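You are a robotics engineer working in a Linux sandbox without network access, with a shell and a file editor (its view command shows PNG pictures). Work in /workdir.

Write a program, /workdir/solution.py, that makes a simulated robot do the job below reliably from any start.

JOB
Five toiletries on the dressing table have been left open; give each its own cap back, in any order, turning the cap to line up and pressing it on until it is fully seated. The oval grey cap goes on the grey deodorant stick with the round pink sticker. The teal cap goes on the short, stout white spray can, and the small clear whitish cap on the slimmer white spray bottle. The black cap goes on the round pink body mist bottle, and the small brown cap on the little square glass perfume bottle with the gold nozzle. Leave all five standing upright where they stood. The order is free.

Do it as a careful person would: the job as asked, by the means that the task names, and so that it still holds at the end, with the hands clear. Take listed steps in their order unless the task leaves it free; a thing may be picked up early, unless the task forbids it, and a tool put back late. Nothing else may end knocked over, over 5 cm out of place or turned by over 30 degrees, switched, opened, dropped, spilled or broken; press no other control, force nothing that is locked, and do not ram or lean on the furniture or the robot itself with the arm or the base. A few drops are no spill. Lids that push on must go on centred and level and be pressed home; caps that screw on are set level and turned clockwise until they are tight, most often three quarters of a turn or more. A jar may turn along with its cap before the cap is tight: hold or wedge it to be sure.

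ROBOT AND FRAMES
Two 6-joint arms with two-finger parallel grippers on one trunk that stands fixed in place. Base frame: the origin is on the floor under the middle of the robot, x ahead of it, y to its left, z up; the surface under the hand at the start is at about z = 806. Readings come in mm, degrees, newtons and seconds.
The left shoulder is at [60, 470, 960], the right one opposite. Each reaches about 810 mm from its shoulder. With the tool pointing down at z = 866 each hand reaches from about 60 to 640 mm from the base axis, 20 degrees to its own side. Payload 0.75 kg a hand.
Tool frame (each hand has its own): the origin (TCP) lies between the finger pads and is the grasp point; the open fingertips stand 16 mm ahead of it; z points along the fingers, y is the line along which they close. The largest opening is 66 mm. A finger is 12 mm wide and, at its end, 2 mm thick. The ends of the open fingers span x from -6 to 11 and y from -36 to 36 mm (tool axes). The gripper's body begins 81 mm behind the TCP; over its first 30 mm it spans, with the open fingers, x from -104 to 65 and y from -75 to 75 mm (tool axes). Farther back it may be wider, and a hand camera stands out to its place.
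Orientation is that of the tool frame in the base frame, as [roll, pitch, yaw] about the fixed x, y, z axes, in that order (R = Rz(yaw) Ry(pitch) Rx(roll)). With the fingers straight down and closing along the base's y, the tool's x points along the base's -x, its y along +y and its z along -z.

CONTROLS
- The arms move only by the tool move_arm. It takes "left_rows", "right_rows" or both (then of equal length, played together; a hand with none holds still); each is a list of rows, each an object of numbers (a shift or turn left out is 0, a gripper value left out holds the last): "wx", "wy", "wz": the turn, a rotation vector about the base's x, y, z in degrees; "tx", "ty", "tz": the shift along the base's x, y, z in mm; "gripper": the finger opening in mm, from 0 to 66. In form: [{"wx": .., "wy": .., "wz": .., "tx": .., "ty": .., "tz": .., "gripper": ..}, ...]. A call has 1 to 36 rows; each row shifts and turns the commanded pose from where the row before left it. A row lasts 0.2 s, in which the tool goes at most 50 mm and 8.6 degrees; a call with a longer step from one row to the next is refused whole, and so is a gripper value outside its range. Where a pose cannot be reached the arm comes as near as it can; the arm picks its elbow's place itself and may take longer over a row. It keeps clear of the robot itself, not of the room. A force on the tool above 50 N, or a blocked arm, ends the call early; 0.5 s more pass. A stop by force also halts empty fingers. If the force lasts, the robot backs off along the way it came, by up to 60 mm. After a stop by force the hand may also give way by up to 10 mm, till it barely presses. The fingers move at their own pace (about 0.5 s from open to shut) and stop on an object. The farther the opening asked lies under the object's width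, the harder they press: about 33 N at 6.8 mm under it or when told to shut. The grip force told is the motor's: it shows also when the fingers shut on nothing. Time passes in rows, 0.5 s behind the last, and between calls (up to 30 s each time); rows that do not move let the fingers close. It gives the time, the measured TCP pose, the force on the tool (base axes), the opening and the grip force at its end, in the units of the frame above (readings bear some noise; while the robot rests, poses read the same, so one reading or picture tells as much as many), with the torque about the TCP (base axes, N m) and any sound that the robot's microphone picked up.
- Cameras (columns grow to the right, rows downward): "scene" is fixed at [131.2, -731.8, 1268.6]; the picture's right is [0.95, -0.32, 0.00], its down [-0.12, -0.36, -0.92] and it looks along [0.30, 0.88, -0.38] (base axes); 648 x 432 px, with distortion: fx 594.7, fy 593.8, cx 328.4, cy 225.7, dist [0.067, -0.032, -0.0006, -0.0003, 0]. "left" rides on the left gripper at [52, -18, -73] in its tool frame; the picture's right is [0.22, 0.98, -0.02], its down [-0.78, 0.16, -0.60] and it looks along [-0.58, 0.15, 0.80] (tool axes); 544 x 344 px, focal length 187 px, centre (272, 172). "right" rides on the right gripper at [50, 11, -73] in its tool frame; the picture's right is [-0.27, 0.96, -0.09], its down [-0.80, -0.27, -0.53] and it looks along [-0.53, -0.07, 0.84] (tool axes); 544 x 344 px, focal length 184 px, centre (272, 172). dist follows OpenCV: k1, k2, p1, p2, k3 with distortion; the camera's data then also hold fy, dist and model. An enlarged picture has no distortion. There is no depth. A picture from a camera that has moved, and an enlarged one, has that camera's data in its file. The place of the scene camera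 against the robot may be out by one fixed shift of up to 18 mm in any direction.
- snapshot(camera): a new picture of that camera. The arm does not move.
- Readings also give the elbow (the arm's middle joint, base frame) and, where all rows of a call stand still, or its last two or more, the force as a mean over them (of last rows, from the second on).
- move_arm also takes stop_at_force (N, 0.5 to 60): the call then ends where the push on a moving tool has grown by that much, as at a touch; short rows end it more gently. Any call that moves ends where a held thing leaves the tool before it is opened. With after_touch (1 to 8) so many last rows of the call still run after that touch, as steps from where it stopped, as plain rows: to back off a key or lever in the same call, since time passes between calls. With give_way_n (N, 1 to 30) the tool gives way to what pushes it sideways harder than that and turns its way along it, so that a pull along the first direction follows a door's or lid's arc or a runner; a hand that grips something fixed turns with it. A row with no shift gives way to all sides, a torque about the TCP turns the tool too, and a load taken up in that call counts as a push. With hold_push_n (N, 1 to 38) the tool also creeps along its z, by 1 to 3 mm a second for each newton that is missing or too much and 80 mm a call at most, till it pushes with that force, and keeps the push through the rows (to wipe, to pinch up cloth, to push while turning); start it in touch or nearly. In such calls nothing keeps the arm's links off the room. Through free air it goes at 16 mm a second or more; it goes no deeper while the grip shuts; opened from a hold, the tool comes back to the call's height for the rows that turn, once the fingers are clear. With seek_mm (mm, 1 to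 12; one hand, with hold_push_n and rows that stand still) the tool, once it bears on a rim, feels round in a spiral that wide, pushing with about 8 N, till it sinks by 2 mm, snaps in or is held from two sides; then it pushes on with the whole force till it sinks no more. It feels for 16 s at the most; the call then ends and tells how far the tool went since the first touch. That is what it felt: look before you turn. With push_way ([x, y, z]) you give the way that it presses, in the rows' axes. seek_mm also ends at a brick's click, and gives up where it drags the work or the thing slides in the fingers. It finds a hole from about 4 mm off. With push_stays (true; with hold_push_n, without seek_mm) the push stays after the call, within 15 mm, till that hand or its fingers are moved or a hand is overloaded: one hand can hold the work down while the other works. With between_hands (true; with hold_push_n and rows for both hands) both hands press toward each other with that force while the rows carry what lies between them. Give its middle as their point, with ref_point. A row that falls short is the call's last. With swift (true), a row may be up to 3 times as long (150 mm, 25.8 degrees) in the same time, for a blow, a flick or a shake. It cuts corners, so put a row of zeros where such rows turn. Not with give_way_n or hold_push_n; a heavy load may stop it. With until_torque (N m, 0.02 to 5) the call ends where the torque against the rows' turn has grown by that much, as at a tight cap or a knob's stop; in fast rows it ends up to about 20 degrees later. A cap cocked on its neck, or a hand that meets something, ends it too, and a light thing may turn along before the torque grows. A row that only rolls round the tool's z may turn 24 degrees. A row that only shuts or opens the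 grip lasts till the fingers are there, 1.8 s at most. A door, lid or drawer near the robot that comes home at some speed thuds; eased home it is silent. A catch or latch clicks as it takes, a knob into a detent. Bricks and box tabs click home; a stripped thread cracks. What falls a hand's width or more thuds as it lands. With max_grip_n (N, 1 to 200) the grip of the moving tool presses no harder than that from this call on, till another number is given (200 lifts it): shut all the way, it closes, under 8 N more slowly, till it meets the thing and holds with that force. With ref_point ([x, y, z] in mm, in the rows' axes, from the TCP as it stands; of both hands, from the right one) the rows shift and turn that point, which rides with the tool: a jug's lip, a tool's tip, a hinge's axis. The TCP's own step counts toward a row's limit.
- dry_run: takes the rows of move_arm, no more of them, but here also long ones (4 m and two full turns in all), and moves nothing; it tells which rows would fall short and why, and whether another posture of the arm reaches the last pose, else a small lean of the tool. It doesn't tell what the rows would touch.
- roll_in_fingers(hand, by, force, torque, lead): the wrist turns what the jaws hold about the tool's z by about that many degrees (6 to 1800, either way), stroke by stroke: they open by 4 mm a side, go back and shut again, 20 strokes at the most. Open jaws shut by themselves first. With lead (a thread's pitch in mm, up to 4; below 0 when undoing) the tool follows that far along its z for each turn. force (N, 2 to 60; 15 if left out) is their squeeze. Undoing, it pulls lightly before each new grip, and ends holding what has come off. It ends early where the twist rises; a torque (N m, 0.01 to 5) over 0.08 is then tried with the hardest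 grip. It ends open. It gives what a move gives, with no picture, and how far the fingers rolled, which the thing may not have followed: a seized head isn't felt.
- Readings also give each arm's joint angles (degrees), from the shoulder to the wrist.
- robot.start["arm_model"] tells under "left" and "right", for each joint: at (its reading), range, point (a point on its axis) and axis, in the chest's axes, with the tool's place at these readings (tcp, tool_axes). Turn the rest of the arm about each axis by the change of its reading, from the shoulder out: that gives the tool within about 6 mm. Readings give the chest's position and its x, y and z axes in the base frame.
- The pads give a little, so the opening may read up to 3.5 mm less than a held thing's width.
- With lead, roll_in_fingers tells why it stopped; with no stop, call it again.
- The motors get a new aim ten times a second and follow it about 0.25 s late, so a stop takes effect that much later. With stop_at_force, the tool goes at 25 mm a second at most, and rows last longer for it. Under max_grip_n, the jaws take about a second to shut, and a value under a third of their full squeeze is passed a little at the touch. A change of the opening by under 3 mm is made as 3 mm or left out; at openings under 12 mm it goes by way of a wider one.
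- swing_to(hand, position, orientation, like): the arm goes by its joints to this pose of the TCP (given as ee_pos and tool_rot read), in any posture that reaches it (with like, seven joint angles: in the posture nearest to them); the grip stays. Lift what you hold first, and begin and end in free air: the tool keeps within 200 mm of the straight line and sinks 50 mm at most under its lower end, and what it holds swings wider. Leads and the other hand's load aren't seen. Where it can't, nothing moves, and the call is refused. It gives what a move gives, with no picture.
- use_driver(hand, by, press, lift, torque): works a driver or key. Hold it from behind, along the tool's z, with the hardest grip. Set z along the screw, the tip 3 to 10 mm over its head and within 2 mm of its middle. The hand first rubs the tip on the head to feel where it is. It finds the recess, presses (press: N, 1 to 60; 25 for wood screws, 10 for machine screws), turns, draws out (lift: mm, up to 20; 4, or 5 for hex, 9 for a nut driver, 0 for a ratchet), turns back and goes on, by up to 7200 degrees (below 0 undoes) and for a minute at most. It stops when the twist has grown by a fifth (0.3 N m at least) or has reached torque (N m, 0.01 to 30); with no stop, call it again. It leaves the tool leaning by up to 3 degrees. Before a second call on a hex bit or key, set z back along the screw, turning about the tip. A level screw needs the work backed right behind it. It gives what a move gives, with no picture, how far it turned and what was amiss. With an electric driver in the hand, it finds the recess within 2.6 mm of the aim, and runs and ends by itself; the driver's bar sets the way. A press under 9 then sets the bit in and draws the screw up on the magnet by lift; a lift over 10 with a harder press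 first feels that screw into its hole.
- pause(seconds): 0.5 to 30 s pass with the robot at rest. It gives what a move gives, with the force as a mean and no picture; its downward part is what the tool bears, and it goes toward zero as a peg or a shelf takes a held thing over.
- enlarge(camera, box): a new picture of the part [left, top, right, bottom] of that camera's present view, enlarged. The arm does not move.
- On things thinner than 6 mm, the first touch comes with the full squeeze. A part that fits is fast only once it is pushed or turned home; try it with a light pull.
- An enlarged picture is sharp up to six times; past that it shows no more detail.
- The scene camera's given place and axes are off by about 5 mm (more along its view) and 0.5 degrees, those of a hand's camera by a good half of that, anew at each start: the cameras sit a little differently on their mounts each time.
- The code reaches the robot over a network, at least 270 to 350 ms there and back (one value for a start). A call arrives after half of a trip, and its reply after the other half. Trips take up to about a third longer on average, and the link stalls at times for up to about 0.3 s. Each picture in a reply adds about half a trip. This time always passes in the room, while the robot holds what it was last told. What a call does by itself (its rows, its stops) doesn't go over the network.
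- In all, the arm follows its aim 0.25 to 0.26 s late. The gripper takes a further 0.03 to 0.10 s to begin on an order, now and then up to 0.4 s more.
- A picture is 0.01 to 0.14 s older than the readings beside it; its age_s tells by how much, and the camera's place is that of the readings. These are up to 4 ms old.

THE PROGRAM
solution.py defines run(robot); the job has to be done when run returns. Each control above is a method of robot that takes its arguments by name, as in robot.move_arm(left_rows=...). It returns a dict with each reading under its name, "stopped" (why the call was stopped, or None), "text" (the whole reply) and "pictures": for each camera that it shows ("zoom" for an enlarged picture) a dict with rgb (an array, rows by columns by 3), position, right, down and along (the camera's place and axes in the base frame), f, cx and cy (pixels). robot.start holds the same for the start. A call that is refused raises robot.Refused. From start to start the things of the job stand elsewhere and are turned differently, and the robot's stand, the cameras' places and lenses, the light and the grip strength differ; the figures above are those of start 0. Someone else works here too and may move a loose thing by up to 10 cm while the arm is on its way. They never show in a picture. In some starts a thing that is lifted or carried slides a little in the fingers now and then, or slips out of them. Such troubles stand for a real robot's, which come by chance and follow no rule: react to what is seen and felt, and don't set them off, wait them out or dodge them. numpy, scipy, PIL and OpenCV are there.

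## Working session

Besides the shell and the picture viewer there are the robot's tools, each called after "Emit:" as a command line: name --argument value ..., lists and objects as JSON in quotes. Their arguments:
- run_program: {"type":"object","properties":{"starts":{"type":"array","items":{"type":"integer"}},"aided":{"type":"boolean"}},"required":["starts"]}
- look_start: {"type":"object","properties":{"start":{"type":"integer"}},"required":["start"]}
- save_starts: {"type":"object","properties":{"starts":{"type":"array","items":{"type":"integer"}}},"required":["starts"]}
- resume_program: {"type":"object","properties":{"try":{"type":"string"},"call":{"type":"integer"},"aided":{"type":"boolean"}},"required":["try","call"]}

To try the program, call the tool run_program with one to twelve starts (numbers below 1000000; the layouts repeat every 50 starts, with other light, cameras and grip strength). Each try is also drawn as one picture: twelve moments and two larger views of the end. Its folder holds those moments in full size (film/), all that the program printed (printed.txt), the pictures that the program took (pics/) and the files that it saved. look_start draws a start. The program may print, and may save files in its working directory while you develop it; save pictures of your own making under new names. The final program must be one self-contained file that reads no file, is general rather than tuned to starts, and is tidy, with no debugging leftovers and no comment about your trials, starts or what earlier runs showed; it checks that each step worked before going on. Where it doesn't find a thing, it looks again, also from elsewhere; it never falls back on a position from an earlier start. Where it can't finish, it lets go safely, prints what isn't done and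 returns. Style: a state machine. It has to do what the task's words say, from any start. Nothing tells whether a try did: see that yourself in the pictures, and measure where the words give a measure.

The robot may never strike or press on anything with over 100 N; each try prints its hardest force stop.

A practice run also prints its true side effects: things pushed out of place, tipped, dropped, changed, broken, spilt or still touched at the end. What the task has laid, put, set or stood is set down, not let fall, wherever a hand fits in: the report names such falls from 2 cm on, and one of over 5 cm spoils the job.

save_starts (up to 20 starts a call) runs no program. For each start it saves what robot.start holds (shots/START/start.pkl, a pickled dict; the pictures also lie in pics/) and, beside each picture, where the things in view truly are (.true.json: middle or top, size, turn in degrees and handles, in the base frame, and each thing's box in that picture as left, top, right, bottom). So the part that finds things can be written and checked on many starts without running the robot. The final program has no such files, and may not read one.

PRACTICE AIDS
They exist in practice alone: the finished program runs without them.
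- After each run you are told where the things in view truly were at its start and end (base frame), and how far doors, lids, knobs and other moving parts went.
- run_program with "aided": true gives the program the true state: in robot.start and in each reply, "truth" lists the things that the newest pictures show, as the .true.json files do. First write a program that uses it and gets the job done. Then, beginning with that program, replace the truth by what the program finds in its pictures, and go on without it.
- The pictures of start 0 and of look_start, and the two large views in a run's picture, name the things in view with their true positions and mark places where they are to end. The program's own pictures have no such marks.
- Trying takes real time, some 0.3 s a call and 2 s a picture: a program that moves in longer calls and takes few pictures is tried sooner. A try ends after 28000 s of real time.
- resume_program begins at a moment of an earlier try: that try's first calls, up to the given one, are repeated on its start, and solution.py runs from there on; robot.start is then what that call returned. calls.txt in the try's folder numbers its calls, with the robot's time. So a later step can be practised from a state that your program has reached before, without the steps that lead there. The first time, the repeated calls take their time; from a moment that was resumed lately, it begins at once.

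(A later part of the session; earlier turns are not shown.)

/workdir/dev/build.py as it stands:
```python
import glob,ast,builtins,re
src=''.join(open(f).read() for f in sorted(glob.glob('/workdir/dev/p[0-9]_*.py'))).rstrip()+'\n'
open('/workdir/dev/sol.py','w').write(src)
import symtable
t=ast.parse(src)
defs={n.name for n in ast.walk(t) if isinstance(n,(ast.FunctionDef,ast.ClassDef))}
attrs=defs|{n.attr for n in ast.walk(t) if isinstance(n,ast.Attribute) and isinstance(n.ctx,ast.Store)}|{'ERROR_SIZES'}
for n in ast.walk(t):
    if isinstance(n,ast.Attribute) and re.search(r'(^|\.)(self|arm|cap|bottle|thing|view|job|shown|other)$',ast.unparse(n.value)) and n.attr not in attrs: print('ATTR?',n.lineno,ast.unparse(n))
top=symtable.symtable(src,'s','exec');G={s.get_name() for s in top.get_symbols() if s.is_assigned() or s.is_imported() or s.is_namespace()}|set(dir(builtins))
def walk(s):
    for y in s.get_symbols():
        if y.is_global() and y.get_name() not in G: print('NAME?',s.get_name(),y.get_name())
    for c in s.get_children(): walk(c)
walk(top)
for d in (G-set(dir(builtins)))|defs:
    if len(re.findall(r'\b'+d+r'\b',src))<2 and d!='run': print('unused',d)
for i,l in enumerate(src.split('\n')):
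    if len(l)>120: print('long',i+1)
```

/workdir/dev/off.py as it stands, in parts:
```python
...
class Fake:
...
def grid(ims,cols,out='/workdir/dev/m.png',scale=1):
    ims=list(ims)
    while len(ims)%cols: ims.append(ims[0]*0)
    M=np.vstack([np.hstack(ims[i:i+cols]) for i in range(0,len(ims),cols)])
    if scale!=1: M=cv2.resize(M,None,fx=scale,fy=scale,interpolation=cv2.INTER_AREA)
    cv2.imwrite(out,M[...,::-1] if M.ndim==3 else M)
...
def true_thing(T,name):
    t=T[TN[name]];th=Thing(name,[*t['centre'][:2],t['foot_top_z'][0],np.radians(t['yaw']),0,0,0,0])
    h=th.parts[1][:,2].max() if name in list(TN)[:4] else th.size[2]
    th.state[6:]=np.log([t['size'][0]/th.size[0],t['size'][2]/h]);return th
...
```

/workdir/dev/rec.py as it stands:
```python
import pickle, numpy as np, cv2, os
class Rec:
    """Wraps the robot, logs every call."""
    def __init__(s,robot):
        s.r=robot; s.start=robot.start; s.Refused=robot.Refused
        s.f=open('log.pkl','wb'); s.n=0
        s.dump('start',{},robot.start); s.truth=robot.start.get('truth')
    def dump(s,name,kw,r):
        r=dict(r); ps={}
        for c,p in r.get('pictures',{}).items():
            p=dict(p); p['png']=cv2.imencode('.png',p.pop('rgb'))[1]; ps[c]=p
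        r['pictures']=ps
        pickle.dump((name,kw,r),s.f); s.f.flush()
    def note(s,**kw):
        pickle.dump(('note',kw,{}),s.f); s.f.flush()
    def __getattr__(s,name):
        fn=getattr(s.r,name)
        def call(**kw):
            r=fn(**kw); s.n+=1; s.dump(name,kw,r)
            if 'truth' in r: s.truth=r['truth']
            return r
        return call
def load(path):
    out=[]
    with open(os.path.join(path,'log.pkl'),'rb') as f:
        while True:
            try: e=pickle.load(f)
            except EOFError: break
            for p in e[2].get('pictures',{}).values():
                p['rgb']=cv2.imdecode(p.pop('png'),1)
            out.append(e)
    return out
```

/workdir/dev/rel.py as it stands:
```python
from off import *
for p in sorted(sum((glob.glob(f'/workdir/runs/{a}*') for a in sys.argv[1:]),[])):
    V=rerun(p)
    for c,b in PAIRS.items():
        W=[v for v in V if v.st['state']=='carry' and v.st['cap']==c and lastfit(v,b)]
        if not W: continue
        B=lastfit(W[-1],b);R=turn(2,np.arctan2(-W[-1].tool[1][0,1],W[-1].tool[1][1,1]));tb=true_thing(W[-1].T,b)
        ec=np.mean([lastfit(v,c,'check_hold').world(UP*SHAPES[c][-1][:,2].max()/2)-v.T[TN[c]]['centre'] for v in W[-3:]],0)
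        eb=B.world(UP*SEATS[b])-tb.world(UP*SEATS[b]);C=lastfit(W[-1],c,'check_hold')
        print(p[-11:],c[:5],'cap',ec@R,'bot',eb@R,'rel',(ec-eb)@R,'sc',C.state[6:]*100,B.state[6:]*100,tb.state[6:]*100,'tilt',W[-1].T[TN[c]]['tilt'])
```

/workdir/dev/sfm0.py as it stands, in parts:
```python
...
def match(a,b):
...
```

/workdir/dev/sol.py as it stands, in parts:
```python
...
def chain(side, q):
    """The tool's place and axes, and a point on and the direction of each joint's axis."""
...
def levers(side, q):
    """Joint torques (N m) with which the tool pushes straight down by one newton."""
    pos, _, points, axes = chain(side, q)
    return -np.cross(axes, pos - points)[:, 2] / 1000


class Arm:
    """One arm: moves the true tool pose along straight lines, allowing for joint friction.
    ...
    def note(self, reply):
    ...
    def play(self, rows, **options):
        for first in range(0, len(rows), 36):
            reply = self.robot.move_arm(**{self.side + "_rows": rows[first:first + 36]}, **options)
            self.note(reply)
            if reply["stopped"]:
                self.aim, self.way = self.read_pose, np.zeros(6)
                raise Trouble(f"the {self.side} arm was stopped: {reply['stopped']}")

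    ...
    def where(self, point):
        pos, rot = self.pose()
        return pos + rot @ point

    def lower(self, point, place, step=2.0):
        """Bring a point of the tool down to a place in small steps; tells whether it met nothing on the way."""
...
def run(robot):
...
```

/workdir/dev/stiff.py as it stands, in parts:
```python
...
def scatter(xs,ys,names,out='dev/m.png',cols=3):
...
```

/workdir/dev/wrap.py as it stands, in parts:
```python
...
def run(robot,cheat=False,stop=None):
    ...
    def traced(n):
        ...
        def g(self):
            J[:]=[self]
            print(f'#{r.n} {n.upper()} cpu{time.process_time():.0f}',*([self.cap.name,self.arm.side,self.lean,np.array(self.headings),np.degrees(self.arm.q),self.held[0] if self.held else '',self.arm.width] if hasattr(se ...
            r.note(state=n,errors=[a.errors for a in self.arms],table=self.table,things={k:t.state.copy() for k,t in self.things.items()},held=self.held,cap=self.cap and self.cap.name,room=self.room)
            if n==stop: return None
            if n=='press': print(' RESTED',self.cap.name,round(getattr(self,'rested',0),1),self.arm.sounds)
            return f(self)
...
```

```bash
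cd /workdir/dev; tail -5 ../runs/020_start0/out.txt | cut -c1-200; sed -i "s/if hasattr(self,'lean') else/if self.lean else/" wrap.py; grep -n "def top" sol.py; sed -i "s/if y.is_global() and y.get_name() not in G/if y.is_global() and y.get_name() not in G and s.get_name()!='top'/" build.py; python3 build.py
cat > smoke.py <<'E'
"""replay a log through wrap.run as far as the calls agree"""
import sys,os;sys.path.insert(0,'/workdir/dev')
from rec import load
import wrap
L=[e for e in load('/workdir/runs/'+sys.argv[1]) if e[0]!='note']
class R:
    start=L[0][2];k=0
    class Refused(Exception): pass
    def __getattr__(s,n):
        def f(**kw):
            R.k+=1
            if R.k>=len(L) or L[R.k][0]!=n: raise RuntimeError(f'diverged at {R.k}')
            return L[R.k][2]
        return f
os.makedirs('/tmp/smoke',exist_ok=True);os.chdir('/tmp/smoke');wrap.run(R())
E
python3 smoke.py 019_start1; cut -c1-170 /tmp/smoke/out.txt | head -50; tail -2 /tmp/smoke/out.txt
```

```text
  File "/workdir/dev/wrap.py", line 49, in g
    print(f'#{r.n} {n.upper()} cpu{time.process_time():.0f}',*([self.cap.name,self.arm.side,self.lean,np.array(self.headings),np.degrees(self.arm.q),self.held[0] if self.held else '',self.arm.width] i
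                                                                ^^^^^^^^^^^^^
AttributeError: 'NoneType' object has no attribute 'name'

523:    def top(self):
CRASH
done 0 
#0 SURVEY cpu1
#36 SCAN cpu12
#72 CHOOSE cpu48
#73 MEASURE cpu48 brown cap right 35 [-26.08  -0.38] [ 32.05  -6.02 121.57  -1.47  63.37  30.3 ]  66.0
   #75 catch perfume bottle 0.69 d[-0.82  0.05 -0.2 ]
   #75 spot perfume bottle n1 0.70 d[-0.29  0.12  0.4 ] ang[42.82 -0.    0.  ] sc[ -9.59 -11.43]
   #77 catch perfume bottle 0.59 d[ 0.33 -0.89 -0.03]
   #77 spot perfume bottle n2 0.61 d[ 0.92  0.37 -1.35] ang[39.75 -0.    0.  ] sc[ -8.97 -11.13]
   #79 catch perfume bottle 0.53 d[0.7  0.24 0.15]
   #79 spot perfume bottle n3 0.59 d[-0.09  0.03 -0.52] ang[41.84 -0.   -0.  ] sc[ -8.63 -10.9 ]
   #81 catch brown cap 0.88 d[-0.12  0.15  0.36]
   #81 spot brown cap n1 0.89 d[-0.39  0.2   0.77] ang[ 0. -0. -0.] sc[ -8.56 -10.92]
   #83 catch brown cap 0.91 d[ 0.07 -0.95 -0.43]
   #83 spot brown cap n2 0.89 d[ 0.45  0.18 -0.61] ang[ 0. -0. -0.] sc[ -8.46 -10.84]
   #85 catch brown cap 0.90 d[ 0.11 -0.02  0.27]
   #85 spot brown cap n3 0.89 d[ 0.07  0.16 -0.31] ang[ 0. -0. -0.] sc[ -8.37 -10.8 ]
#85 PICK cpu49 brown cap right 35 [-26.08  -0.38] [ 45.31   9.64 108.65   2.12  52.2  -22.39]  66.0
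   #88 catch brown cap 0.90 d[-0.61  0.4  -0.16]
   #88 spot brown cap n4 0.89 d[ 0.14 -0.08 -0.15] ang[-0. -0. -0.] sc[ -8.22 -10.86]
   #90 catch brown cap 0.93 d[ 0.04 -0.08  0.13]
   #90 spot brown cap n5 0.90 d[-0.01  0.01  0.03] ang[-0. -0. -0.] sc[ -8.13 -10.99]
   #92 catch brown cap 0.92 d[0.12 0.39 0.07]
   #92 spot brown cap n6 0.90 d[ 0.11 -0.1  -0.07] ang[-0. -0. -0.] sc[ -7.98 -11.05]
   #94 pick brown cap n1 0.87 d[0.1  0.11 0.01] ang[ 0.01  0.01 -0.36] sc[ -7.98 -11.05]
#95 CARRY cpu49 brown cap right 35 [-26.08  -0.38] [ 64.37  26.12  90.78 -41.58  66.88 105.25] [13.09 -0.04 22.77] 17.2
   #98 check_hold brown cap n1 0.87 d[ 0.01 -0.    0.04] ang[25.12  0.31  0.27] sc[ -7.98 -11.05]
   #98 check_hold brown cap n1 0.87 d[-0.18  0.01  0.16] ang[25.12  0.31  0.69] sc[ -7.98 -11.05]
   #98 catch perfume bottle 0.67 d[-1.34 -0.03  0.92]
   #98 spot perfume bottle n4 0.59 d[ 0.72 -0.1  -0.5 ] ang[42.44 -0.   -0.  ] sc[ -7.99 -11.16]
   #100 check_hold brown cap n1 0.81 d[ 0.01 -0.02  0.03] ang[25.64 -0.13 -0.3 ] sc[ -7.98 -11.05]
   #100 check_hold brown cap n1 0.81 d[-0.36 -0.01  0.21] ang[25.64 -0.13  0.45] sc[ -7.98 -11.05]
   #100 catch perfume bottle 0.70 d[-0.93  0.11  0.85]
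   #100 spot perfume bottle n5 0.60 d[ 0.51 -0.08 -0.41] ang[42.59 -0.   -0.  ] sc[ -7.86 -11.29]
   #101 nudge e[ 0.37 -0.32 10.19] F[1.2 3.3 6.2]
   #102 nudge e[-0.63 -0.73  8.82] F[1.3 1.7 5.6]
   #103 nudge e[-1.32 -0.63  6.77] F[1.7 1.8 5.9]
   #104 nudge e[-1.05 -0.49  4.82] F[1.3 1.4 5.7]
   #105 nudge e[-0.65 -0.15  2.  ] F[1.6 2.8 5.5]
Traceback (most recent call last):
  File "/workdir/dev/wrap.py", line 61, in run
    try: sol.run(r)
         ~~~~~~~^^^
  File "/workdir/dev/sol.py", line 1063, in run
    state = state()
  File "/workdir/dev/wrap.py", line 53, in g
    return f(self)
  File "/workdir/dev/sol.py", line 1004, in carry
    arm.lower(self.held[0], self.seat + (nozzle + 8) * UP)
    ~~~~~~~~~^^^^^^^^^^^^^^^^^^^^^^^^^^^^^^^^^^^^^^^^^^^^^
  File "/workdir/dev/sol.py", line 214, in lower
RuntimeError: diverged at 106
```

Emit:
run_program --starts '[0,2,5,8]' --aided true

```text
start 0: the program ran to its end; ended at 710 s after 410 calls; force stops 0; side effects: none; picture: runs/021_start0/film.png
truly, at the start (base frame, mm): deodorant stick middle [512.0, 294.0, 855.0], turned 144.0 degrees; dry shampoo can middle [467.0, 151.0, 851.0], turned 58.0 degrees; small face mist middle [366.0, 58.0, 853.0], turned 0.0 degrees; pink body mist middle [503.0, -70.0, 855.0], turned -138.0 degrees; square perfume bottle middle [490.0, -294.0, 845.0], turned 83.0 degrees; pink body mist cap middle [347.0, -113.0, 823.0], turned -64.0 degrees; small face mist spray button middle [366.0, 58.0, 908.0], slid to -0.0 (shut 0.0, open 4.0); square perfume bottle cap middle [324.0, -208.0, 821.0], turned -92.0 degrees; small face mist cap middle [347.0, -1.0, 821.0], turned -56.0 degrees; pink body mist spray button middle [503.0, -70.0, 912.0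], slid to -0.0 (shut 0.0, open 4.0); square perfume bottle spray button middle [490.0, -294.0, 893.0], slid to -0.0 (shut 0.0, open 4.0); dry shampoo can cap middle [356.0, 121.0, 824.0], turned -59.0 degrees; roll-on cap middle [582.0, -175.0, 893.0], turned -68.0 degrees; deodorant spray button middle [626.0, -127.0, 993.0], slid to -0.0 (shut 0.0, open 3.0); dry shampoo can spray button middle [467.0, 151.0, 905.0], slid to -0.0 (shut 0.0, open 4.0); roll-on deodorant middle [582.0, -175.0, 855.0], turned -68.0 degrees
truly, at the end (base frame, mm): deodorant stick middle [511.0, 294.0, 855.0], turned 144.0 degrees; dry shampoo can middle [467.0, 151.0, 851.0], turned 58.0 degrees; small face mist middle [366.0, 58.0, 853.0], turned 0.0 degrees; pink body mist middle [503.0, -70.0, 855.0], turned -138.0 degrees; square perfume bottle middle [491.0, -293.0, 845.0], turned 82.0 degrees; square perfume bottle cap middle [491.0, -293.0, 891.0], turned -121.0 degrees; deodorant stick cap middle [511.0, 294.0, 897.0], turned 142.0 degrees; speaker play button middle [508.0, 421.0, 849.0], slid to -0.0 (shut 0.0, open 2.0); speaker power button middle [507.0, 451.0, 849.0], slid to -0.0 (shut 0.0, open 2.0); no smoking sign middle [380.0, -489.0, 807.0], turned -97.0 degrees; charging cable plug middle [297.0, -523.0, 810.0], turned 103.0 degrees; portable radio speaker middle [534.0, 437.0, 827.0], turned -88.0 degrees; setting spray cap middle [612.0, -341.0, 1042.0], turned -134.0 degrees; white charging cable middle [337.0, -545.0, 810.0]; setting spray middle [612.0, -341.0, 971.0], turned -134.0 degrees; no entry sign middle [401.0, -526.0, 808.0], turned -99.0 degrees
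truly, parts that move: small face mist spray button slides from 0 (shut) to 4 (open) mm: -0 at the start, -0 to 0.6 on the way, -0 at the end; pink body mist spray button slides from 0 (shut) to 4 (open) mm: -0 at the start, -0 to -0 on the way, -0 at the end; square perfume bottle spray button slides from 0 (shut) to 4 (open) mm: -0 at the start, -0 to -0 on the way, -0 at the end; deodorant spray button slides from 0 (shut) to 3 (open) mm: -0 at the start, -0 to -0 on the way, -0 at the end; dry shampoo can spray button slides from 0 (shut) to 4 (open) mm: -0 at the start, -0 to -0 on the way, -0 at the end; speaker play button slides from 0 (shut) to 2 (open) mm: -0 at the start, -0 to -0 on the way, -0 at the end; drop-shaped perfume bottle spray button slides from 0 (shut) to 4 (open) mm: -0 at the start, -0 to -0 on the way, -0 at the end; speaker power button slides from 0 (shut) to 2 (open) mm: -0 at the start, -0 to -0 on the way, -0 at the end
done 5

start 2: the program ran to its end; ended at 719 s after 414 calls; force stops 1, the hardest at 50 N; side effects: none; picture: runs/021_start2/film.png
truly, at the start (base frame, mm): deodorant stick middle [470.0, 234.0, 842.0], turned -84.0 degrees; dry shampoo can middle [556.0, 12.0, 835.0], turned 13.0 degrees; small face mist middle [514.0, -170.0, 838.0], turned -74.0 degrees; pink body mist middle [398.0, -70.0, 840.0], turned -100.0 degrees; square perfume bottle middle [439.0, -228.0, 828.0], turned 73.0 degrees; dry shampoo can cap middle [352.0, 88.0, 809.0], turned -51.0 degrees; pink body mist spray button middle [398.0, -70.0, 897.0], slid to -0.0 (shut 0.0, open 4.0); deodorant stick cap middle [366.0, 170.0, 809.0], turned -80.0 degrees; small face mist cap middle [342.0, -32.0, 806.0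], turned -77.0 degrees; dry shampoo can spray button middle [556.0, 12.0, 888.0], slid to -0.0 (shut 0.0, open 4.0); pink body mist cap middle [341.0, -137.0, 808.0], turned -52.0 degrees; green mousse can cap middle [634.0, 36.0, 1005.0], turned -117.0 degrees; square perfume bottle spray button middle [439.0, -228.0, 873.0], slid to -0.0 (shut 0.0, open 4.0); lilac liner brush middle [610.0, 199.0, 897.0], turned -179.0 degrees; square perfume bottle cap middle [322.0, -224.0, 806.0], turned -86.0 degrees; round perfume bottle cap middle [650.0, 171.0, 1009.0], turned -99.0 degrees
truly, at the end (base frame, mm): deodorant stick middle [469.0, 236.0, 842.0], turned -84.0 degrees; dry shampoo can middle [557.0, 12.0, 835.0], turned 13.0 degrees; small face mist middle [514.0, -170.0, 838.0], turned -74.0 degrees; pink body mist middle [396.0, -72.0, 840.0], turned -101.0 degrees; square perfume bottle middle [440.0, -228.0, 828.0], turned 73.0 degrees; square perfume bottle cap middle [440.0, -228.0, 872.0], turned -72.0 degrees; deodorant stick cap middle [469.0, 236.0, 884.0], turned 96.0 degrees; pink body mist cap middle [396.0, -72.0, 896.0], turned -65.0 degrees; mascara cap middle [514.0, -473.0, 873.0], turned -145.0 degrees; speaker power button middle [532.0, 406.0, 834.0], slid to -0.0 (shut 0.0, open 2.0); small face mist cap middle [514.0, -170.0, 890.0], turned -40.0 degrees; speaker play button middle [532.0, 377.0, 834.0], slid to -0.0 (shut 0.0, open 2.0); setting spray cap middle [595.0, -377.0, 1022.0], turned -137.0 degrees; no smoking sign middle [360.0, -510.0, 792.0], turned -100.0 degrees; charging cable plug middle [277.0, -539.0, 795.0], turned 99.0 degrees; setting spray middle [595.0, -377.0, 953.0], turned -137.0 degrees
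truly, parts that move: pink body mist spray button slides from 0 (shut) to 4 (open) mm: -0 at the start, -0 to -0 on the way, -0 at the end; dry shampoo can spray button slides from 0 (shut) to 4 (open) mm: -0 at the start, -0 to -0 on the way, -0 at the end; square perfume bottle spray button slides from 0 (shut) to 4 (open) mm: -0 at the start, -0 to -0 on the way, -0 at the end; small face mist spray button slides from 0 (shut) to 4 (open) mm: -0 at the start, -0 to -0 on the way, -0 at the end; speaker play button slides from 0 (shut) to 2 (open) mm: -0 at the start, -0 to -0 on the way, -0 at the end; speaker power button slides from 0 (shut) to 2 (open) mm: -0 at the start, -0 to -0 on the way, -0 at the end; drop-shaped perfume bottle spray button slides from 0 (shut) to 4 (open) mm: -0 at the start, -0 to -0 on the way, -0 at the end; deodorant spray button slides from 0 (shut) to 3 (open) mm: -0 at the start, -0 to -0 on the way, -0 at the end
done 4

start 5: the program ran to its end; ended at 686 s after 397 calls; force stops 0; side effects: none; picture: runs/021_start5/film.png
truly, at the start (base frame, mm): deodorant stick middle [555.0, 173.0, 835.0], turned -86.0 degrees; dry shampoo can middle [434.0, 196.0, 831.0], turned 124.0 degrees; small face mist middle [453.0, 66.0, 834.0], turned 58.0 degrees; pink body mist middle [453.0, -131.0, 836.0], turned -74.0 degrees; square perfume bottle middle [343.0, -257.0, 823.0], turned -165.0 degrees; dry shampoo can spray button middle [434.0, 196.0, 884.0], slid to -0.0 (shut 0.0, open 4.0); pink body mist spray button middle [453.0, -131.0, 893.0], slid to -0.0 (shut 0.0, open 4.0); square perfume bottle spray button middle [343.0, -257.0, 868.0], slid to -0.0 (shut 0.0, open 4.0); deodorant stick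 cap middle [352.0, 284.0, 804.0], turned -45.0 degrees; square perfume bottle cap middle [383.0, -148.0, 802.0], turned -86.0 degrees; round perfume bottle cap middle [646.0, 312.0, 1003.0], turned -82.0 degrees; pink body mist cap middle [390.0, -46.0, 804.0], turned -70.0 degrees; dry shampoo can cap middle [381.0, 170.0, 806.0], turned -62.0 degrees; lilac liner brush middle [607.0, 330.0, 894.0], turned -171.0 degrees; small face mist spray button middle [453.0, 66.0, 890.0], slid to -0.0 (shut 0.0, open 4.0); round perfume bottle middle [646.0, 312.0, 942.0], turned -82.0 degrees
truly, at the end (base frame, mm): deodorant stick middle [555.0, 172.0, 835.0], turned -86.0 degrees; dry shampoo can middle [433.0, 196.0, 831.0], turned 124.0 degrees; small face mist middle [454.0, 66.0, 834.0], turned 58.0 degrees; pink body mist middle [453.0, -131.0, 836.0], turned -74.0 degrees; square perfume bottle middle [343.0, -255.0, 823.0], turned -165.0 degrees; square perfume bottle cap middle [343.0, -255.0, 867.0], turned -68.0 degrees; pink body mist cap middle [453.0, -131.0, 893.0], turned -26.0 degrees; charging cable plug middle [383.0, -452.0, 792.0], turned 108.0 degrees; dry shampoo can cap middle [433.0, 196.0, 885.0], turned -117.0 degrees; white charging cable middle [428.0, -458.0, 792.0]; no smoking sign middle [461.0, -411.0, 788.0], turned -92.0 degrees; portable radio speaker middle [527.0, 513.0, 808.0], turned -83.0 degrees; charging cable plug middle [447.0, -497.0, 794.0], turned -99.0 degrees; no entry sign middle [486.0, -445.0, 790.0], turned -94.0 degrees; mascara cap middle [608.0, -352.0, 864.0], turned -137.0 degrees; lilac liner brush middle [607.0, 330.0, 894.0], turned -171.0 degrees
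truly, parts that move: dry shampoo can spray button slides from 0 (shut) to 4 (open) mm: -0 at the start, -0 to -0 on the way, -0 at the end; pink body mist spray button slides from 0 (shut) to 4 (open) mm: -0 at the start, -0 to -0 on the way, -0 at the end; square perfume bottle spray button slides from 0 (shut) to 4 (open) mm: -0 at the start, -0 to 0.7 on the way, -0 at the end; small face mist spray button slides from 0 (shut) to 4 (open) mm: -0 at the start, -0 to -0 on the way, -0 at the end; speaker play button slides from 0 (shut) to 2 (open) mm: -0 at the start, -0 to -0 on the way, -0 at the end
done 5

start 8: the program ran to its end; ended at 742 s after 407 calls; force stops 0; side effects: none; picture: runs/021_start8/film.png
truly, at the start (base frame, mm): deodorant stick middle [411.0, 180.0, 845.0], turned -61.0 degrees; dry shampoo can middle [393.0, -11.0, 842.0], turned -75.0 degrees; small face mist middle [413.0, -107.0, 845.0], turned -1.0 degrees; pink body mist middle [397.0, -187.0, 847.0], turned 31.0 degrees; square perfume bottle middle [309.0, -286.0, 835.0], turned 126.0 degrees; pink body mist spray button middle [397.0, -187.0, 905.0], slid to -0.0 (shut 0.0, open 4.0); square perfume bottle spray button middle [309.0, -286.0, 880.0], slid to -0.0 (shut 0.0, open 4.0); small face mist spray button middle [413.0, -107.0, 901.0], slid to -0.0 (shut 0.0, open 4.0); dry shampoo can spray button middle [393.0, -11.0, 895.0], slid to -0.0 (shut 0.0, open 4.0); dry shampoo can cap middle [333.0, 124.0, 816.0], turned -48.0 degrees; square perfume bottle cap middle [327.0, -209.0, 813.0], turned -38.0 degrees; deodorant stick cap middle [347.0, 230.0, 814.0], turned -98.0 degrees; pink body mist cap middle [338.0, -104.0, 815.0],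 turned -148.0 degrees; small face mist cap middle [321.0, -1.0, 813.0], turned -102.0 degrees; setting spray cap middle [589.0, -332.0, 1032.0], turned -95.0 degrees; setting spray middle [589.0, -332.0, 962.0], turned -95.0 degrees
truly, at the end (base frame, mm): deodorant stick middle [411.0, 180.0, 845.0], turned -61.0 degrees; dry shampoo can middle [392.0, -9.0, 842.0], turned -75.0 degrees; small face mist middle [413.0, -107.0, 845.0], turned -1.0 degrees; pink body mist middle [397.0, -187.0, 847.0], turned 31.0 degrees; square perfume bottle middle [309.0, -286.0, 835.0], turned 126.0 degrees; square perfume bottle cap middle [309.0, -286.0, 878.0], turned 60.0 degrees; pink body mist cap middle [397.0, -187.0, 904.0], turned -117.0 degrees; speaker play button middle [493.0, 422.0, 841.0], slid to -0.0 (shut 0.0, open 2.0); small face mist cap middle [413.0, -107.0, 898.0], turned -57.0 degrees; deodorant stick cap middle [411.0, 180.0, 885.0], turned -62.0 degrees; no smoking sign middle [372.0, -476.0, 799.0], turned -96.0 degrees; charging cable plug middle [291.0, -511.0, 802.0], turned 104.0 degrees; mascara cap middle [524.0, -430.0, 874.0], turned -141.0 degrees; portable radio speaker middle [518.0, 438.0, 818.0], turned -87.0 degrees; setting spray cap middle [589.0, -332.0, 1032.0], turned -95.0 degrees; white charging cable middle [330.0, -532.0, 802.0]
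truly, parts that move: pink body mist spray button slides from 0 (shut) to 4 (open) mm: -0 at the start, -0 to -0 on the way, -0 at the end; square perfume bottle spray button slides from 0 (shut) to 4 (open) mm: -0 at the start, -0 to -0 on the way, -0 at the end; small face mist spray button slides from 0 (shut) to 4 (open) mm: -0 at the start, -0 to -0 on the way, -0 at the end; dry shampoo can spray button slides from 0 (shut) to 4 (open) mm: -0 at the start, -0 to -0 on the way, -0 at the end; speaker play button slides from 0 (shut) to 2 (open) mm: -0 at the start, -0 to -0 on the way, -0 at the end; drop-shaped perfume bottle spray button slides from 0 (shut) to 4 (open) mm: -0 at the start, -0 to -0 on the way, -0 at the end; curler handle turns from 0 (shut) to 15 (open) degrees: -0 at the start, -0 to -0 on the way, -0 at the end; speaker power button slides from 0 (shut) to 2 (open) mm: -0 at the start, -0 to -0 on the way, -0 at the end
done 5
```

```bash
cd /workdir/dev; cp sol.py sol_021.py; cat > brief.py <<'E'
import sys,glob,re
for p in sorted(sum((glob.glob(f'/workdir/runs/{a}*') for a in sys.argv[1:]),[])):
    print(p[14:]);line='';st='';last='';sh={}
    for l in open(p+'/out.txt'):
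        m=re.match(r'#(\d+) ([A-Z_]+) cpu\d+ ?(.*)',l)
        if m:
            st=m[2]
            if st in('CHOOSE','RECOVER') and line: print(' ',line,last);line=last=''
            if st=='MEASURE': w=m[3].split();line=f'#{m[1]} {w[0]} {w[2][0]} lean{w[3]}'
            if st in('RECOVER','SCAN') and int(m[1])>40: print('  #'+m[1],st)
        elif 'RESTED' in l: line+=' rest'+l.split()[3]
        elif 'HEARD' in l: line+=f' {st.lower()}:{l.split()[2]}'
        elif ' bear ' in l: last=re.sub(r' +',' ',l[l.index('bear'):].strip())
        elif re.search('Trouble|TRUTH|Error|Not done',l) and not('TRUTH' in l and ' cap ' in l and st=='PRESS'): print('   ',l.strip()[:150])
E
python3 brief.py 021; python3 rel.py 021 | cut -c1-220 | sed 's/  */ /g' | sed 's/cap .* rel/rel/'
```

```text
021_start0
  #73 brown r lean10 rest0.8 press:snap bear 9 e[0.15 0.22 0.13] F[ 7.2 4.5 17.5]
  #141 black r lean20 rest19.0 press:snap bear 15 e[-0.66 -1.45 -0.17] F[11.2 10.3 23.3]
  #205 clear r lean20 rest15.7 press:snap bear 9 e[ 0.1 -1.12 0.25] F[ 9.4 17.7 17.9]
  #267 teal l lean15 rest1.1 press:snap bear 3 e[ 1.23 -1.12 1.49] F[10.7 -8.4 14.1]
  #333 oval l lean5 rest1.5 press:snap bear 24 e[-0.25 0.19 1.22] F[ 7.6 -3.9 30.7]
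021_start2
  #73 brown r lean10 rest4.5 press:snap bear 3 e[1.31 1.36 1.1 ] F[10.6 5.8 13. ]
  #138 black r lean15 rest1.4 press:snap bear 3 e[-0.18 0.6 0.39] F[ 7.9 7.7 11.4]
  #204 clear r lean25 rest8.5 press:snap bear 3 e[2.51 0.03 1.15] F[10.5 7.6 13. ]
    Trouble: the right arm was stopped: stopped in row 3 (right hand): the force on the tool passed its limit at 50 N (the readings are from after the sto
  #268 teal r lean40 rest1.7 bear 33 e[-2.14 2.16 -0.89] F[13.7 17.5 35.4]
  #339 RECOVER
  #341 oval l lean5 rest2.0 press:snap bear 6 e[-0.4 -0.52 1.15] F[-6.1 2.2 8.9]
    Not done: the teal cap is not seated on the spray can.
021_start5
  #73 brown r lean15 rest14.6 press:snap bear 6 e[ 0.09 0.56 -2.17] F[ 6. 2.8 14.3]
  #135 black r lean15 rest2.1 press:snap bear 3 e[2.01 0.19 0.93] F[ 1.4 0.5 12.2]
  #205 clear l lean15 rest1.2 press:snap bear 12 e[ 0.91 -1.72 1.05] F[ 2.5 -1.7 15. ]
  #270 teal l lean15 rest1.9 press:snap bear 3 e[-0.93 0.65 0.51] F[-9.6 5.8 4.7]
  #337 oval l lean10 rest32.0 press:snap bear 15 e[-0.48 0.67 0.37] F[17.7 -7.7 23.8]
021_start8
  #73 brown r lean30 rest6.8 press:snap 
  #134 black r lean15 rest0.9 press:snap 
  #201 clear r lean15 rest2.4 press:snap 
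  #270 teal l lean15 rest1.5 press:snap bear 6 e[-0.83 2.35 1.26] F[-12.8 19.1 1.3]
  #339 oval l lean30 rest1.8 press:snap bear 3 e[0.19 0.43 1.7 ] F[-0.7 1.8 8.1]
/021_start0 brown rel [-0.03 -0.46 0.69] sc [7.22 4.22] [7.18 4.18] [6.69 5.67] tilt 1
/021_start0 black rel [0.13 0.51 0.43] sc [2.96 0.17] [2.93 0.25] [3.48 1.03] tilt 1
/021_start0 clear rel [ 2.06 -1. 0.9 ] sc [5.2 0.06] [5.07 0.27] [4.01 0.85] tilt 0
/021_start0 teal rel [ 0.5 0.26 -0.43] sc [4.6 2.4] [4.75 2.44] [3.68 3.51] tilt 2
/021_start0 oval rel [ 0.64 0.68 -0.62] sc [ 6.84 -0.52] [ 6.97 -0.6 ] [6.15 1.83] tilt 0
/021_start2 brown rel [ 0.79 -0.23 -2.36] sc [ 2.09 -0.3 ] [ 2.09 -0.24] [ 0.63 -0.95] tilt 0
/021_start2 black rel [ 1.09 -0.52 -0.79] sc [ 6.11 -0.46] [ 6.06 -0.36] [6.08 0. ] tilt 1
/021_start2 clear rel [ 1.8 -0.47 -1.02] sc [ 7.78 -0.32] [ 7.71 -0.01] [ 7.52 -0.21] tilt 0
/021_start2 teal rel [ 0.73 -0.62 -0.15] sc [-0.74 0.31] [-0.43 0.23] [-2.04 1.26] tilt 0
/021_start2 oval rel [0.5 0.54 0.06] sc [2.3 2.43] [2.24 2.36] [2.22 4.82] tilt 0
/021_start5 brown rel [-2.01 1.59 -5.4 ] sc [ 5.69 -4.19] [ 5.6 -4.2] [ 3.7 -2.33] tilt 0
/021_start5 black rel [ 0.68 -0.18 -0.72] sc [ 3.18 -0.67] [ 3.02 -0.41] [3.48 0. ] tilt 0
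/021_start5 clear rel [-0.18 0.19 -0.55] sc [5.03 0.16] [4.85 0.42] [ 4.01 -0.21] tilt 1
/021_start5 teal rel [-0.06 0.89 -0.98] sc [-0.55 0.19] [-0.26 0.2 ] [-2.04 0.12] tilt 2
/021_start5 oval rel [-0.81 -0.37 1.02] sc [ 5.57 -3.24] [ 5.69 -3.38] [ 4.2 -1.24] tilt 0
/021_start8 brown rel [ 1.11 -1.09 -1.06] sc [ 5.23 -0.81] [ 5.16 -0.66] [ 3.7 -0.95] tilt 1
/021_start8 black rel [ 0.63 0.54 -0.39] sc [6.92 0.81] [6.68 0.96] [8.61 1.03] tilt 0
/021_start8 clear rel [-0.07 -0.34 -0.48] sc [8.71 0.96] [8.57 1.2 ] [7.52 0.85] tilt 1
/021_start8 teal rel [ 1.81 0.09 -0.46] sc [4.74 0.32] [4.87 0.39] [3.68 1.26] tilt 1
/021_start8 oval rel [ 0.19 -0.29 0.79] sc [ 4.75 -4.66] [ 4.73 -4.74] [ 4.2 -3.35] tilt 1
```

```bash
cd /workdir/dev; cat > seg.sh <<'E'
#!/bin/bash
# seg.sh RUN from to [grep]
awk -v a=$2 -v b=$3 '{if(match($0,/#[0-9]+/)){n=substr($0,RSTART+1,RLENGTH-1)+0}} n>=a&&n<=b' /workdir/runs/$1/out.txt | grep -E "${4:-.}" | sed 's/  */ /g;s/\[ /[/g' | cut -c1-170
E
chmod +x seg.sh; ./seg.sh 021_start0 165 255 'nudge|SET_ON|REST' | awk '/SET_ON/{p=1} p; /REST/{p=0}'; ./seg.sh 021_start5 355 380 'nudge|SET_ON|REST' | awk '/SET_ON/{p=1} p; /REST/{p=0}';  ./seg.sh 021_start5 73 122
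```

```text
#175 SET_ON cpu49 black cap right 20 [21.6 42.28] [42.51 36.57 58.55 -0.51 63.88 0.89] [7.44 -0.44 24.14] 34.1
 #176 nudge e[0.02 0.39 28.8 ] F[20.5 18.3 2.6]
 #177 nudge e[-0.27 0.19 25.9 ] F[20.6 18.5 3.8]
 #178 nudge e[-0.17 0.19 24.6 ] F[21.2 17.8 3.4]
 #179 nudge e[-0.46 0.08 21.8 ] F[21. 18.5 4. ]
 #180 nudge e[-1.23 -0.78 19.71] F[15.7 14. 0.7]
 #181 nudge e[-0.52 0.01 19.5 ] F[19.3 17.7 3.9]
 #182 nudge e[-0.48 0.24 17.89] F[17.5 17.1 3.7]
 #183 nudge e[-0.24 0.26 16.89] F[9.8 9.9 0.5]
 #184 nudge e[0.67 0.95 17.47] F[15.2 13.3 3.2]
 RESTED black cap 19.0 
#240 SET_ON cpu52 clear cap right 20 [58.89 60.26] [60.52 40.01 52.89 -0.66 66.11 1.32] [6.66 -0.77 25.99] 21.1
 #241 nudge e[0.25 0.23 29.7 ] F[1.2 2.9 5.4]
 #242 nudge e[0.45 0.93 27.4 ] F[0.4 1.8 4.9]
 #243 nudge e[0.05 -0.38 22.1 ] F[5.6 8.8 7.2]
 #244 nudge e[0.5 0.87 21.6 ] F[6.2 10.5 7.2]
 #245 nudge e[-0.2 -0.8 17.41] F[2.9 4.2 5.2]
 #246 nudge e[-0.69 -0.5 15.31] F[2.6 3.1 4.9]
 #247 nudge e[-0.04 -0.12 15.6 ] F[3.7 4.5 6.3]
 #248 nudge e[-0.2 0.42 14.2 ] F[4.5 7.7 7. ]
 RESTED clear cap 15.7 
#372 SET_ON cpu57 oval cap left 10 [-45.9 -86.16] [-27.7 46.77 44.69 -9.82 84.26 59.35] [5.61 0.07 24.26] 29.5
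 #373 nudge e[-1.23 0.16 31.25] F[12.4 -8. -1.3]
 #374 nudge e[-0.25 -0.02 30.56] F[16. -9.6 -0.4]
 #375 nudge e[0.33 -0.11 30.48] F[27.2 -14.6 4.2]
 RESTED oval cap 32.0 
#73 MEASURE cpu47 brown cap right 15 [29.9 36.85] [31.31 -10.5 114.73 2.4 74.58 31.4 ] 65.9
 #75 catch perfume bottle 0.72 d[0.03 0.28 0.2 ]
 #75 spot perfume bottle n1 0.71 d[-0.52 0.29 0.81] ang[16.13 0. -0. ] sc[5.71 -4.6 ]
 #77 catch perfume bottle 0.69 d[0.09 -0.43 0.13]
 #77 spot perfume bottle n2 0.69 d[-0.05 -0.02 -0.11] ang[14.29 -0. -0. ] sc[6.78 -4.9 ]
 #79 catch perfume bottle 0.72 d[-0.2 -0.3 -0.26]
 #79 spot perfume bottle n3 0.65 d[0.39 0.39 -0.32] ang[15.33 -0. -0. ] sc[6.12 -4.39]
 #81 catch brown cap 0.89 d[0.24 -0.27 0.1 ]
 #81 spot brown cap n1 0.87 d[0.03 -0.03 -0.07] ang[-0. -0. 0.] sc[6.09 -4.36]
 #83 catch brown cap 0.83 d[0.2 0.17 0.22]
 #83 spot brown cap n2 0.85 d[-0.16 -0.06 0.21] ang[-0. -0. 0.] sc[5.94 -4.27]
 #85 catch brown cap 0.89 d[-0.34 0.25 -0.12]
 #85 spot brown cap n3 0.87 d[-0.08 -0.14 0.28] ang[-0. -0. 0.] sc[5.78 -4.27]
#85 PICK cpu48 brown cap right 15 [29.9 36.85] [39.37 3.22 105.33 6.62 61.97 -24.45] 65.9
 #87 catch brown cap 0.87 d[0.16 -0.06 -0.1 ]
 #87 spot brown cap n4 0.87 d[0.03 0.01 -0.09] ang[0. -0. 0.] sc[5.81 -4.23]
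 #89 catch brown cap 0.88 d[0.01 0.42 0.36]
 #89 spot brown cap n5 0.87 d[-0.06 -0.04 0.09] ang[0. -0. 0.] sc[5.7 -4.23]
 #91 catch brown cap 0.90 d[0.17 -0.21 -0.18]
 #91 spot brown cap n6 0.87 d[-0.09 -0.03 0.06] ang[0. -0. 0.] sc[5.69 -4.19]
 #93 catch brown cap 0.89 d[0.49 -0.04 -0.17]
 #93 spot brown cap n7 0.87 d[-0.28 -0.08 0.21] ang[0. -0. 0.] sc[5.69 -4.19]
 #95 pick brown cap n1 0.75 d[2.07 0.35 0.03] ang[-0.3 -0.09 0.17] sc[5.69 -4.19]
#96 CARRY cpu48 brown cap right 15 [29.9 36.85] [46.31 11.95 94.48 -3.35 58.87 19.24] [4.45 -0.27 23.93] 19.8
 #98 check_hold brown cap n1 0.73 d[0.01 -0.02 0.03] ang[7.16 0.82 -0.17] sc[5.69 -4.19]
 #98 check_hold brown cap n1 0.83 d[-0.54 -0.36 0.86] ang[7.16 0.87 -0.25] sc[5.69 -4.19]
 #98 catch perfume bottle 0.62 d[0.69 0.39 -0.57]
 #98 spot perfume bottle n4 0.64 d[-0.24 -0.1 0.4 ] ang[15.61 -0. -0. ] sc[5.8 -4.19]
 #100 check_hold brown cap n1 0.73 d[0.04 0.01 0.06] ang[7.25 -0.23 -0.08] sc[5.69 -4.19]
 #100 check_hold brown cap n1 0.88 d[-0.46 -0.29 0.97] ang[7.25 -0.17 -0.19] sc[5.69 -4.19]
 #100 catch perfume bottle 0.64 d[0.1 0.25 0.05]
 #100 spot perfume bottle n5 0.64 d[-0.04 -0.15 0.06] ang[15.75 -0. -0. ] sc[5.82 -4.22]
 #102 check_hold brown cap n1 0.69 d[0.08 0. 0.08] ang[6.62 0.05 0.25] sc[5.69 -4.19]
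 #102 check_hold brown cap n1 0.87 d[-0.37 -0.25 1. ] ang[6.62 0.11 0.14] sc[5.69 -4.19]
 #102 catch perfume bottle 0.63 d[0.41 0.01 -0.07]
 #102 spot perfume bottle n6 0.61 d[-0.1 -0.08 0. ] ang[16.27 -0. -0. ] sc[5.8 -4.2]
 #103 nudge e[-1.66 0.77 8.53] F[0.8 2.1 7.3]
 #104 nudge e[-1.27 1. 6.52] F[-0.4 1.3 6.4]
 #105 nudge e[0.03 0.47 4.5 ] F[0.9 1.5 7.7]
 #106 nudge e[0.27 0.34 2.59] F[1.3 2.3 7.5]
 #107 nudge e[0.1 -0.28 0.69] F[0.6 1.5 7.1]
 #108 check_hold brown cap n1 0.67 d[-0.02 -0.05 0.01] ang[6.87 0.08 0.29] sc[5.69 -4.19]
 #108 check_hold brown cap n1 0.83 d[-0.74 -0.51 0.61] ang[6.87 0.13 0.19] sc[5.69 -4.19]
 #108 catch perfume bottle 0.66 d[3.2 0.81 1.68]
 #108 spot perfume bottle n7 0.44 d[-0.58 -0.27 1.65] ang[16.28 -0. -0. ] sc[5.6 -4.2]
#108 SET_ON cpu49 brown cap right 15 [29.9 36.85] [36.45 -2.33 125.59 1.42 40.92 0.22] [4.35 -0.38 23.77] 19.8
 #109 nudge e[-2.05 -0.44 22.1 ] F[0.8 1.7 7.4]
 #110 nudge e[-1.12 -0.26 19.87] F[0.7 2.5 6.7]
 #111 nudge e[-1.23 -0.03 17.67] F[1.1 2.2 7.5]
 #112 nudge e[-0.35 0.3 15.15] F[0.9 1.7 7.9]
 #113 nudge e[0.3 0.58 14.24] F[-0.8 -0.8 8.7]
 #114 nudge e[1.32 1.32 13.83] F[0.7 1.5 13.2]
 #115 nudge e[1.6 1.53 13.12] F[1.8 2.5 14.4]
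#118 PRESS cpu49 brown cap right 15 [29.9 36.85] [36.31 -4.62 121.23 1.25 47.37 0.13] 40.0
 RESTED brown cap 14.6 
 #119 press brown cap n1 0.88 d[-2.03 0.45 -2.59] ang[16.28 -0.46 -0.27] sc[5.69 -4.19]
 #122 nudge e[-0.2 -0.35 21.1 ] F[1.5 0.9 8. ]
```

```bash
cd /workdir/dev; ./seg.sh 021_start2 314 340; cat > t18.py <<'E'
from off import *
import matplotlib; matplotlib.use('Agg'); import matplotlib.pyplot as plt
fig,ax=plt.subplots(2,4,figsize=(16,8))
for k,s in enumerate((0,2,5,8)):
    L=[e for e in load(f'/workdir/runs/021_start{s}') if e[0]!='note']
    if s==2: print([ (t['name'],t['centre'],t.get('foot_top_z'),t.get('tilt')) for e in L[315:345] for t in e[2].get('truth',[]) if 'shampoo' in t['name'] and 'button' not in t['name']][:4], L[339][2]['text'][:900])
    for side,mk in (('left','x'),('right','o')):
        a=Arm(Fake(L[0][2]),side);D=[]
        for n,kw,r in L[1:]:
            if n=='move_arm' and side+'_rows' in kw:
                q0=a.q;a.note(r);p,R,P,A=chain(side,a.q);tau=-(np.cross(A,p-P)@a.force/1000+A@r[side+'_moment'])
                D.append(np.r_[tau[1:3],levers(side,a.q)[1:3],np.degrees(a.q-q0)[1:3],len(kw[side+'_rows'])])
        D=np.array(D)
        for j in (0,1):
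            ax[j,k].scatter(D[:,2+j],D[:,j],c=np.where(D[:,6]>3,'b',np.where(abs(D[:,4+j])>.1,'r','g')),marker=mk,s=14);ax[j,k].set_ylim(-5,8);ax[j,k].grid(True)
plt.tight_layout();plt.savefig('m.png',dpi=90)
E
python3 t18.py
```

```text
 #314 nudge e[-1.24 0.01 0.15] F[-6.9 -5.1 2.6]
#317 PRESS cpu53 teal cap right 40 [32.31 44.1 ] [43.87 48.53 46.4 0.99 45.46 -0.1 ] 52.4
 RESTED teal cap 1.7 
 #318 press teal cap n1 0.84 d[-2.07 -0.3 1.52] ang[-0. 0.37 -0.16] sc[-0.74 0.31]
 #321 nudge e[-0.68 -2.95 18.88] F[5.3 5.6 4.1]
 #322 nudge e[-0.15 -2.3 19.2 ] F[7.4 8.2 4.2]
 #323 nudge e[-0.57 -3.05 17.68] F[-18.2 -18.3 -3.1]
 #324 nudge e[-0.04 -2.75 18.19] F[-8.3 -8.9 1.5]
 #325 nudge e[0.22 -2.68 14.78] F[-4.3 -5.3 2.8]
 #326 nudge e[0.65 -2.33 14.99] F[-7.5 -8.2 3.1]
 #327 nudge e[1.58 -1.26 15.72] F[1.6 0.3 5.3]
 #328 bear 3 e[0.07 -2.53 2.99] F[14.1 14.6 6.4]
 #329 bear 6 e[0.62 -2.37 2.49] F[4.6 4.1 7.4]
 #330 bear 9 e[0.06 -3.1 2.39] F[-16. -13.5 4.7]
 #331 bear 12 e[0.52 -2.67 2.1 ] F[8.1 5.7 13.7]
 #332 bear 15 e[-2.43 0.46 0.09] F[11.9 13.2 18.2]
 #333 bear 18 e[-2.37 1.5 -0.5 ] F[-8.1 -6.3 15.4]
 #334 bear 21 e[-2.48 1.8 -0.51] F[5.6 7.8 22.5]
 #335 bear 24 e[-2.3 2.03 -0.59] F[-8.2 -5.9 21.6]
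 #336 bear 27 e[-2.3 2.03 -0.69] F[8.5 11.5 27.8]
 #337 bear 30 e[-2.2 1.73 -0.7 ] F[1.2 5.1 27.1]
 #338 bear 33 e[-2.14 2.16 -0.89] F[13.7 17.5 35.4]
Trouble: the right arm was stopped: stopped in row 3 (right hand): the force on the tool passed its limit at 50 N (the readings are from after the stop); the commanded po
#339 RECOVER cpu53 teal cap right 40 [32.31 44.1 ] [43.8 46.68 52.68 1.74 39.25 -1.12] 0.0
#340 CHOOSE cpu53 teal cap right 40 [32.31 44.1 ] [43.83 46.51 45.63 1.39 46.97 -0.85] 0.0Traceback (most recent call last):
  File "/workdir/dev/t18.py", line 2, in <module>
    import matplotlib; matplotlib.use('Agg'); import matplotlib.pyplot as plt
    ^^^^^^^^^^^^^^^^^
ModuleNotFoundError: No module named 'matplotlib'
```

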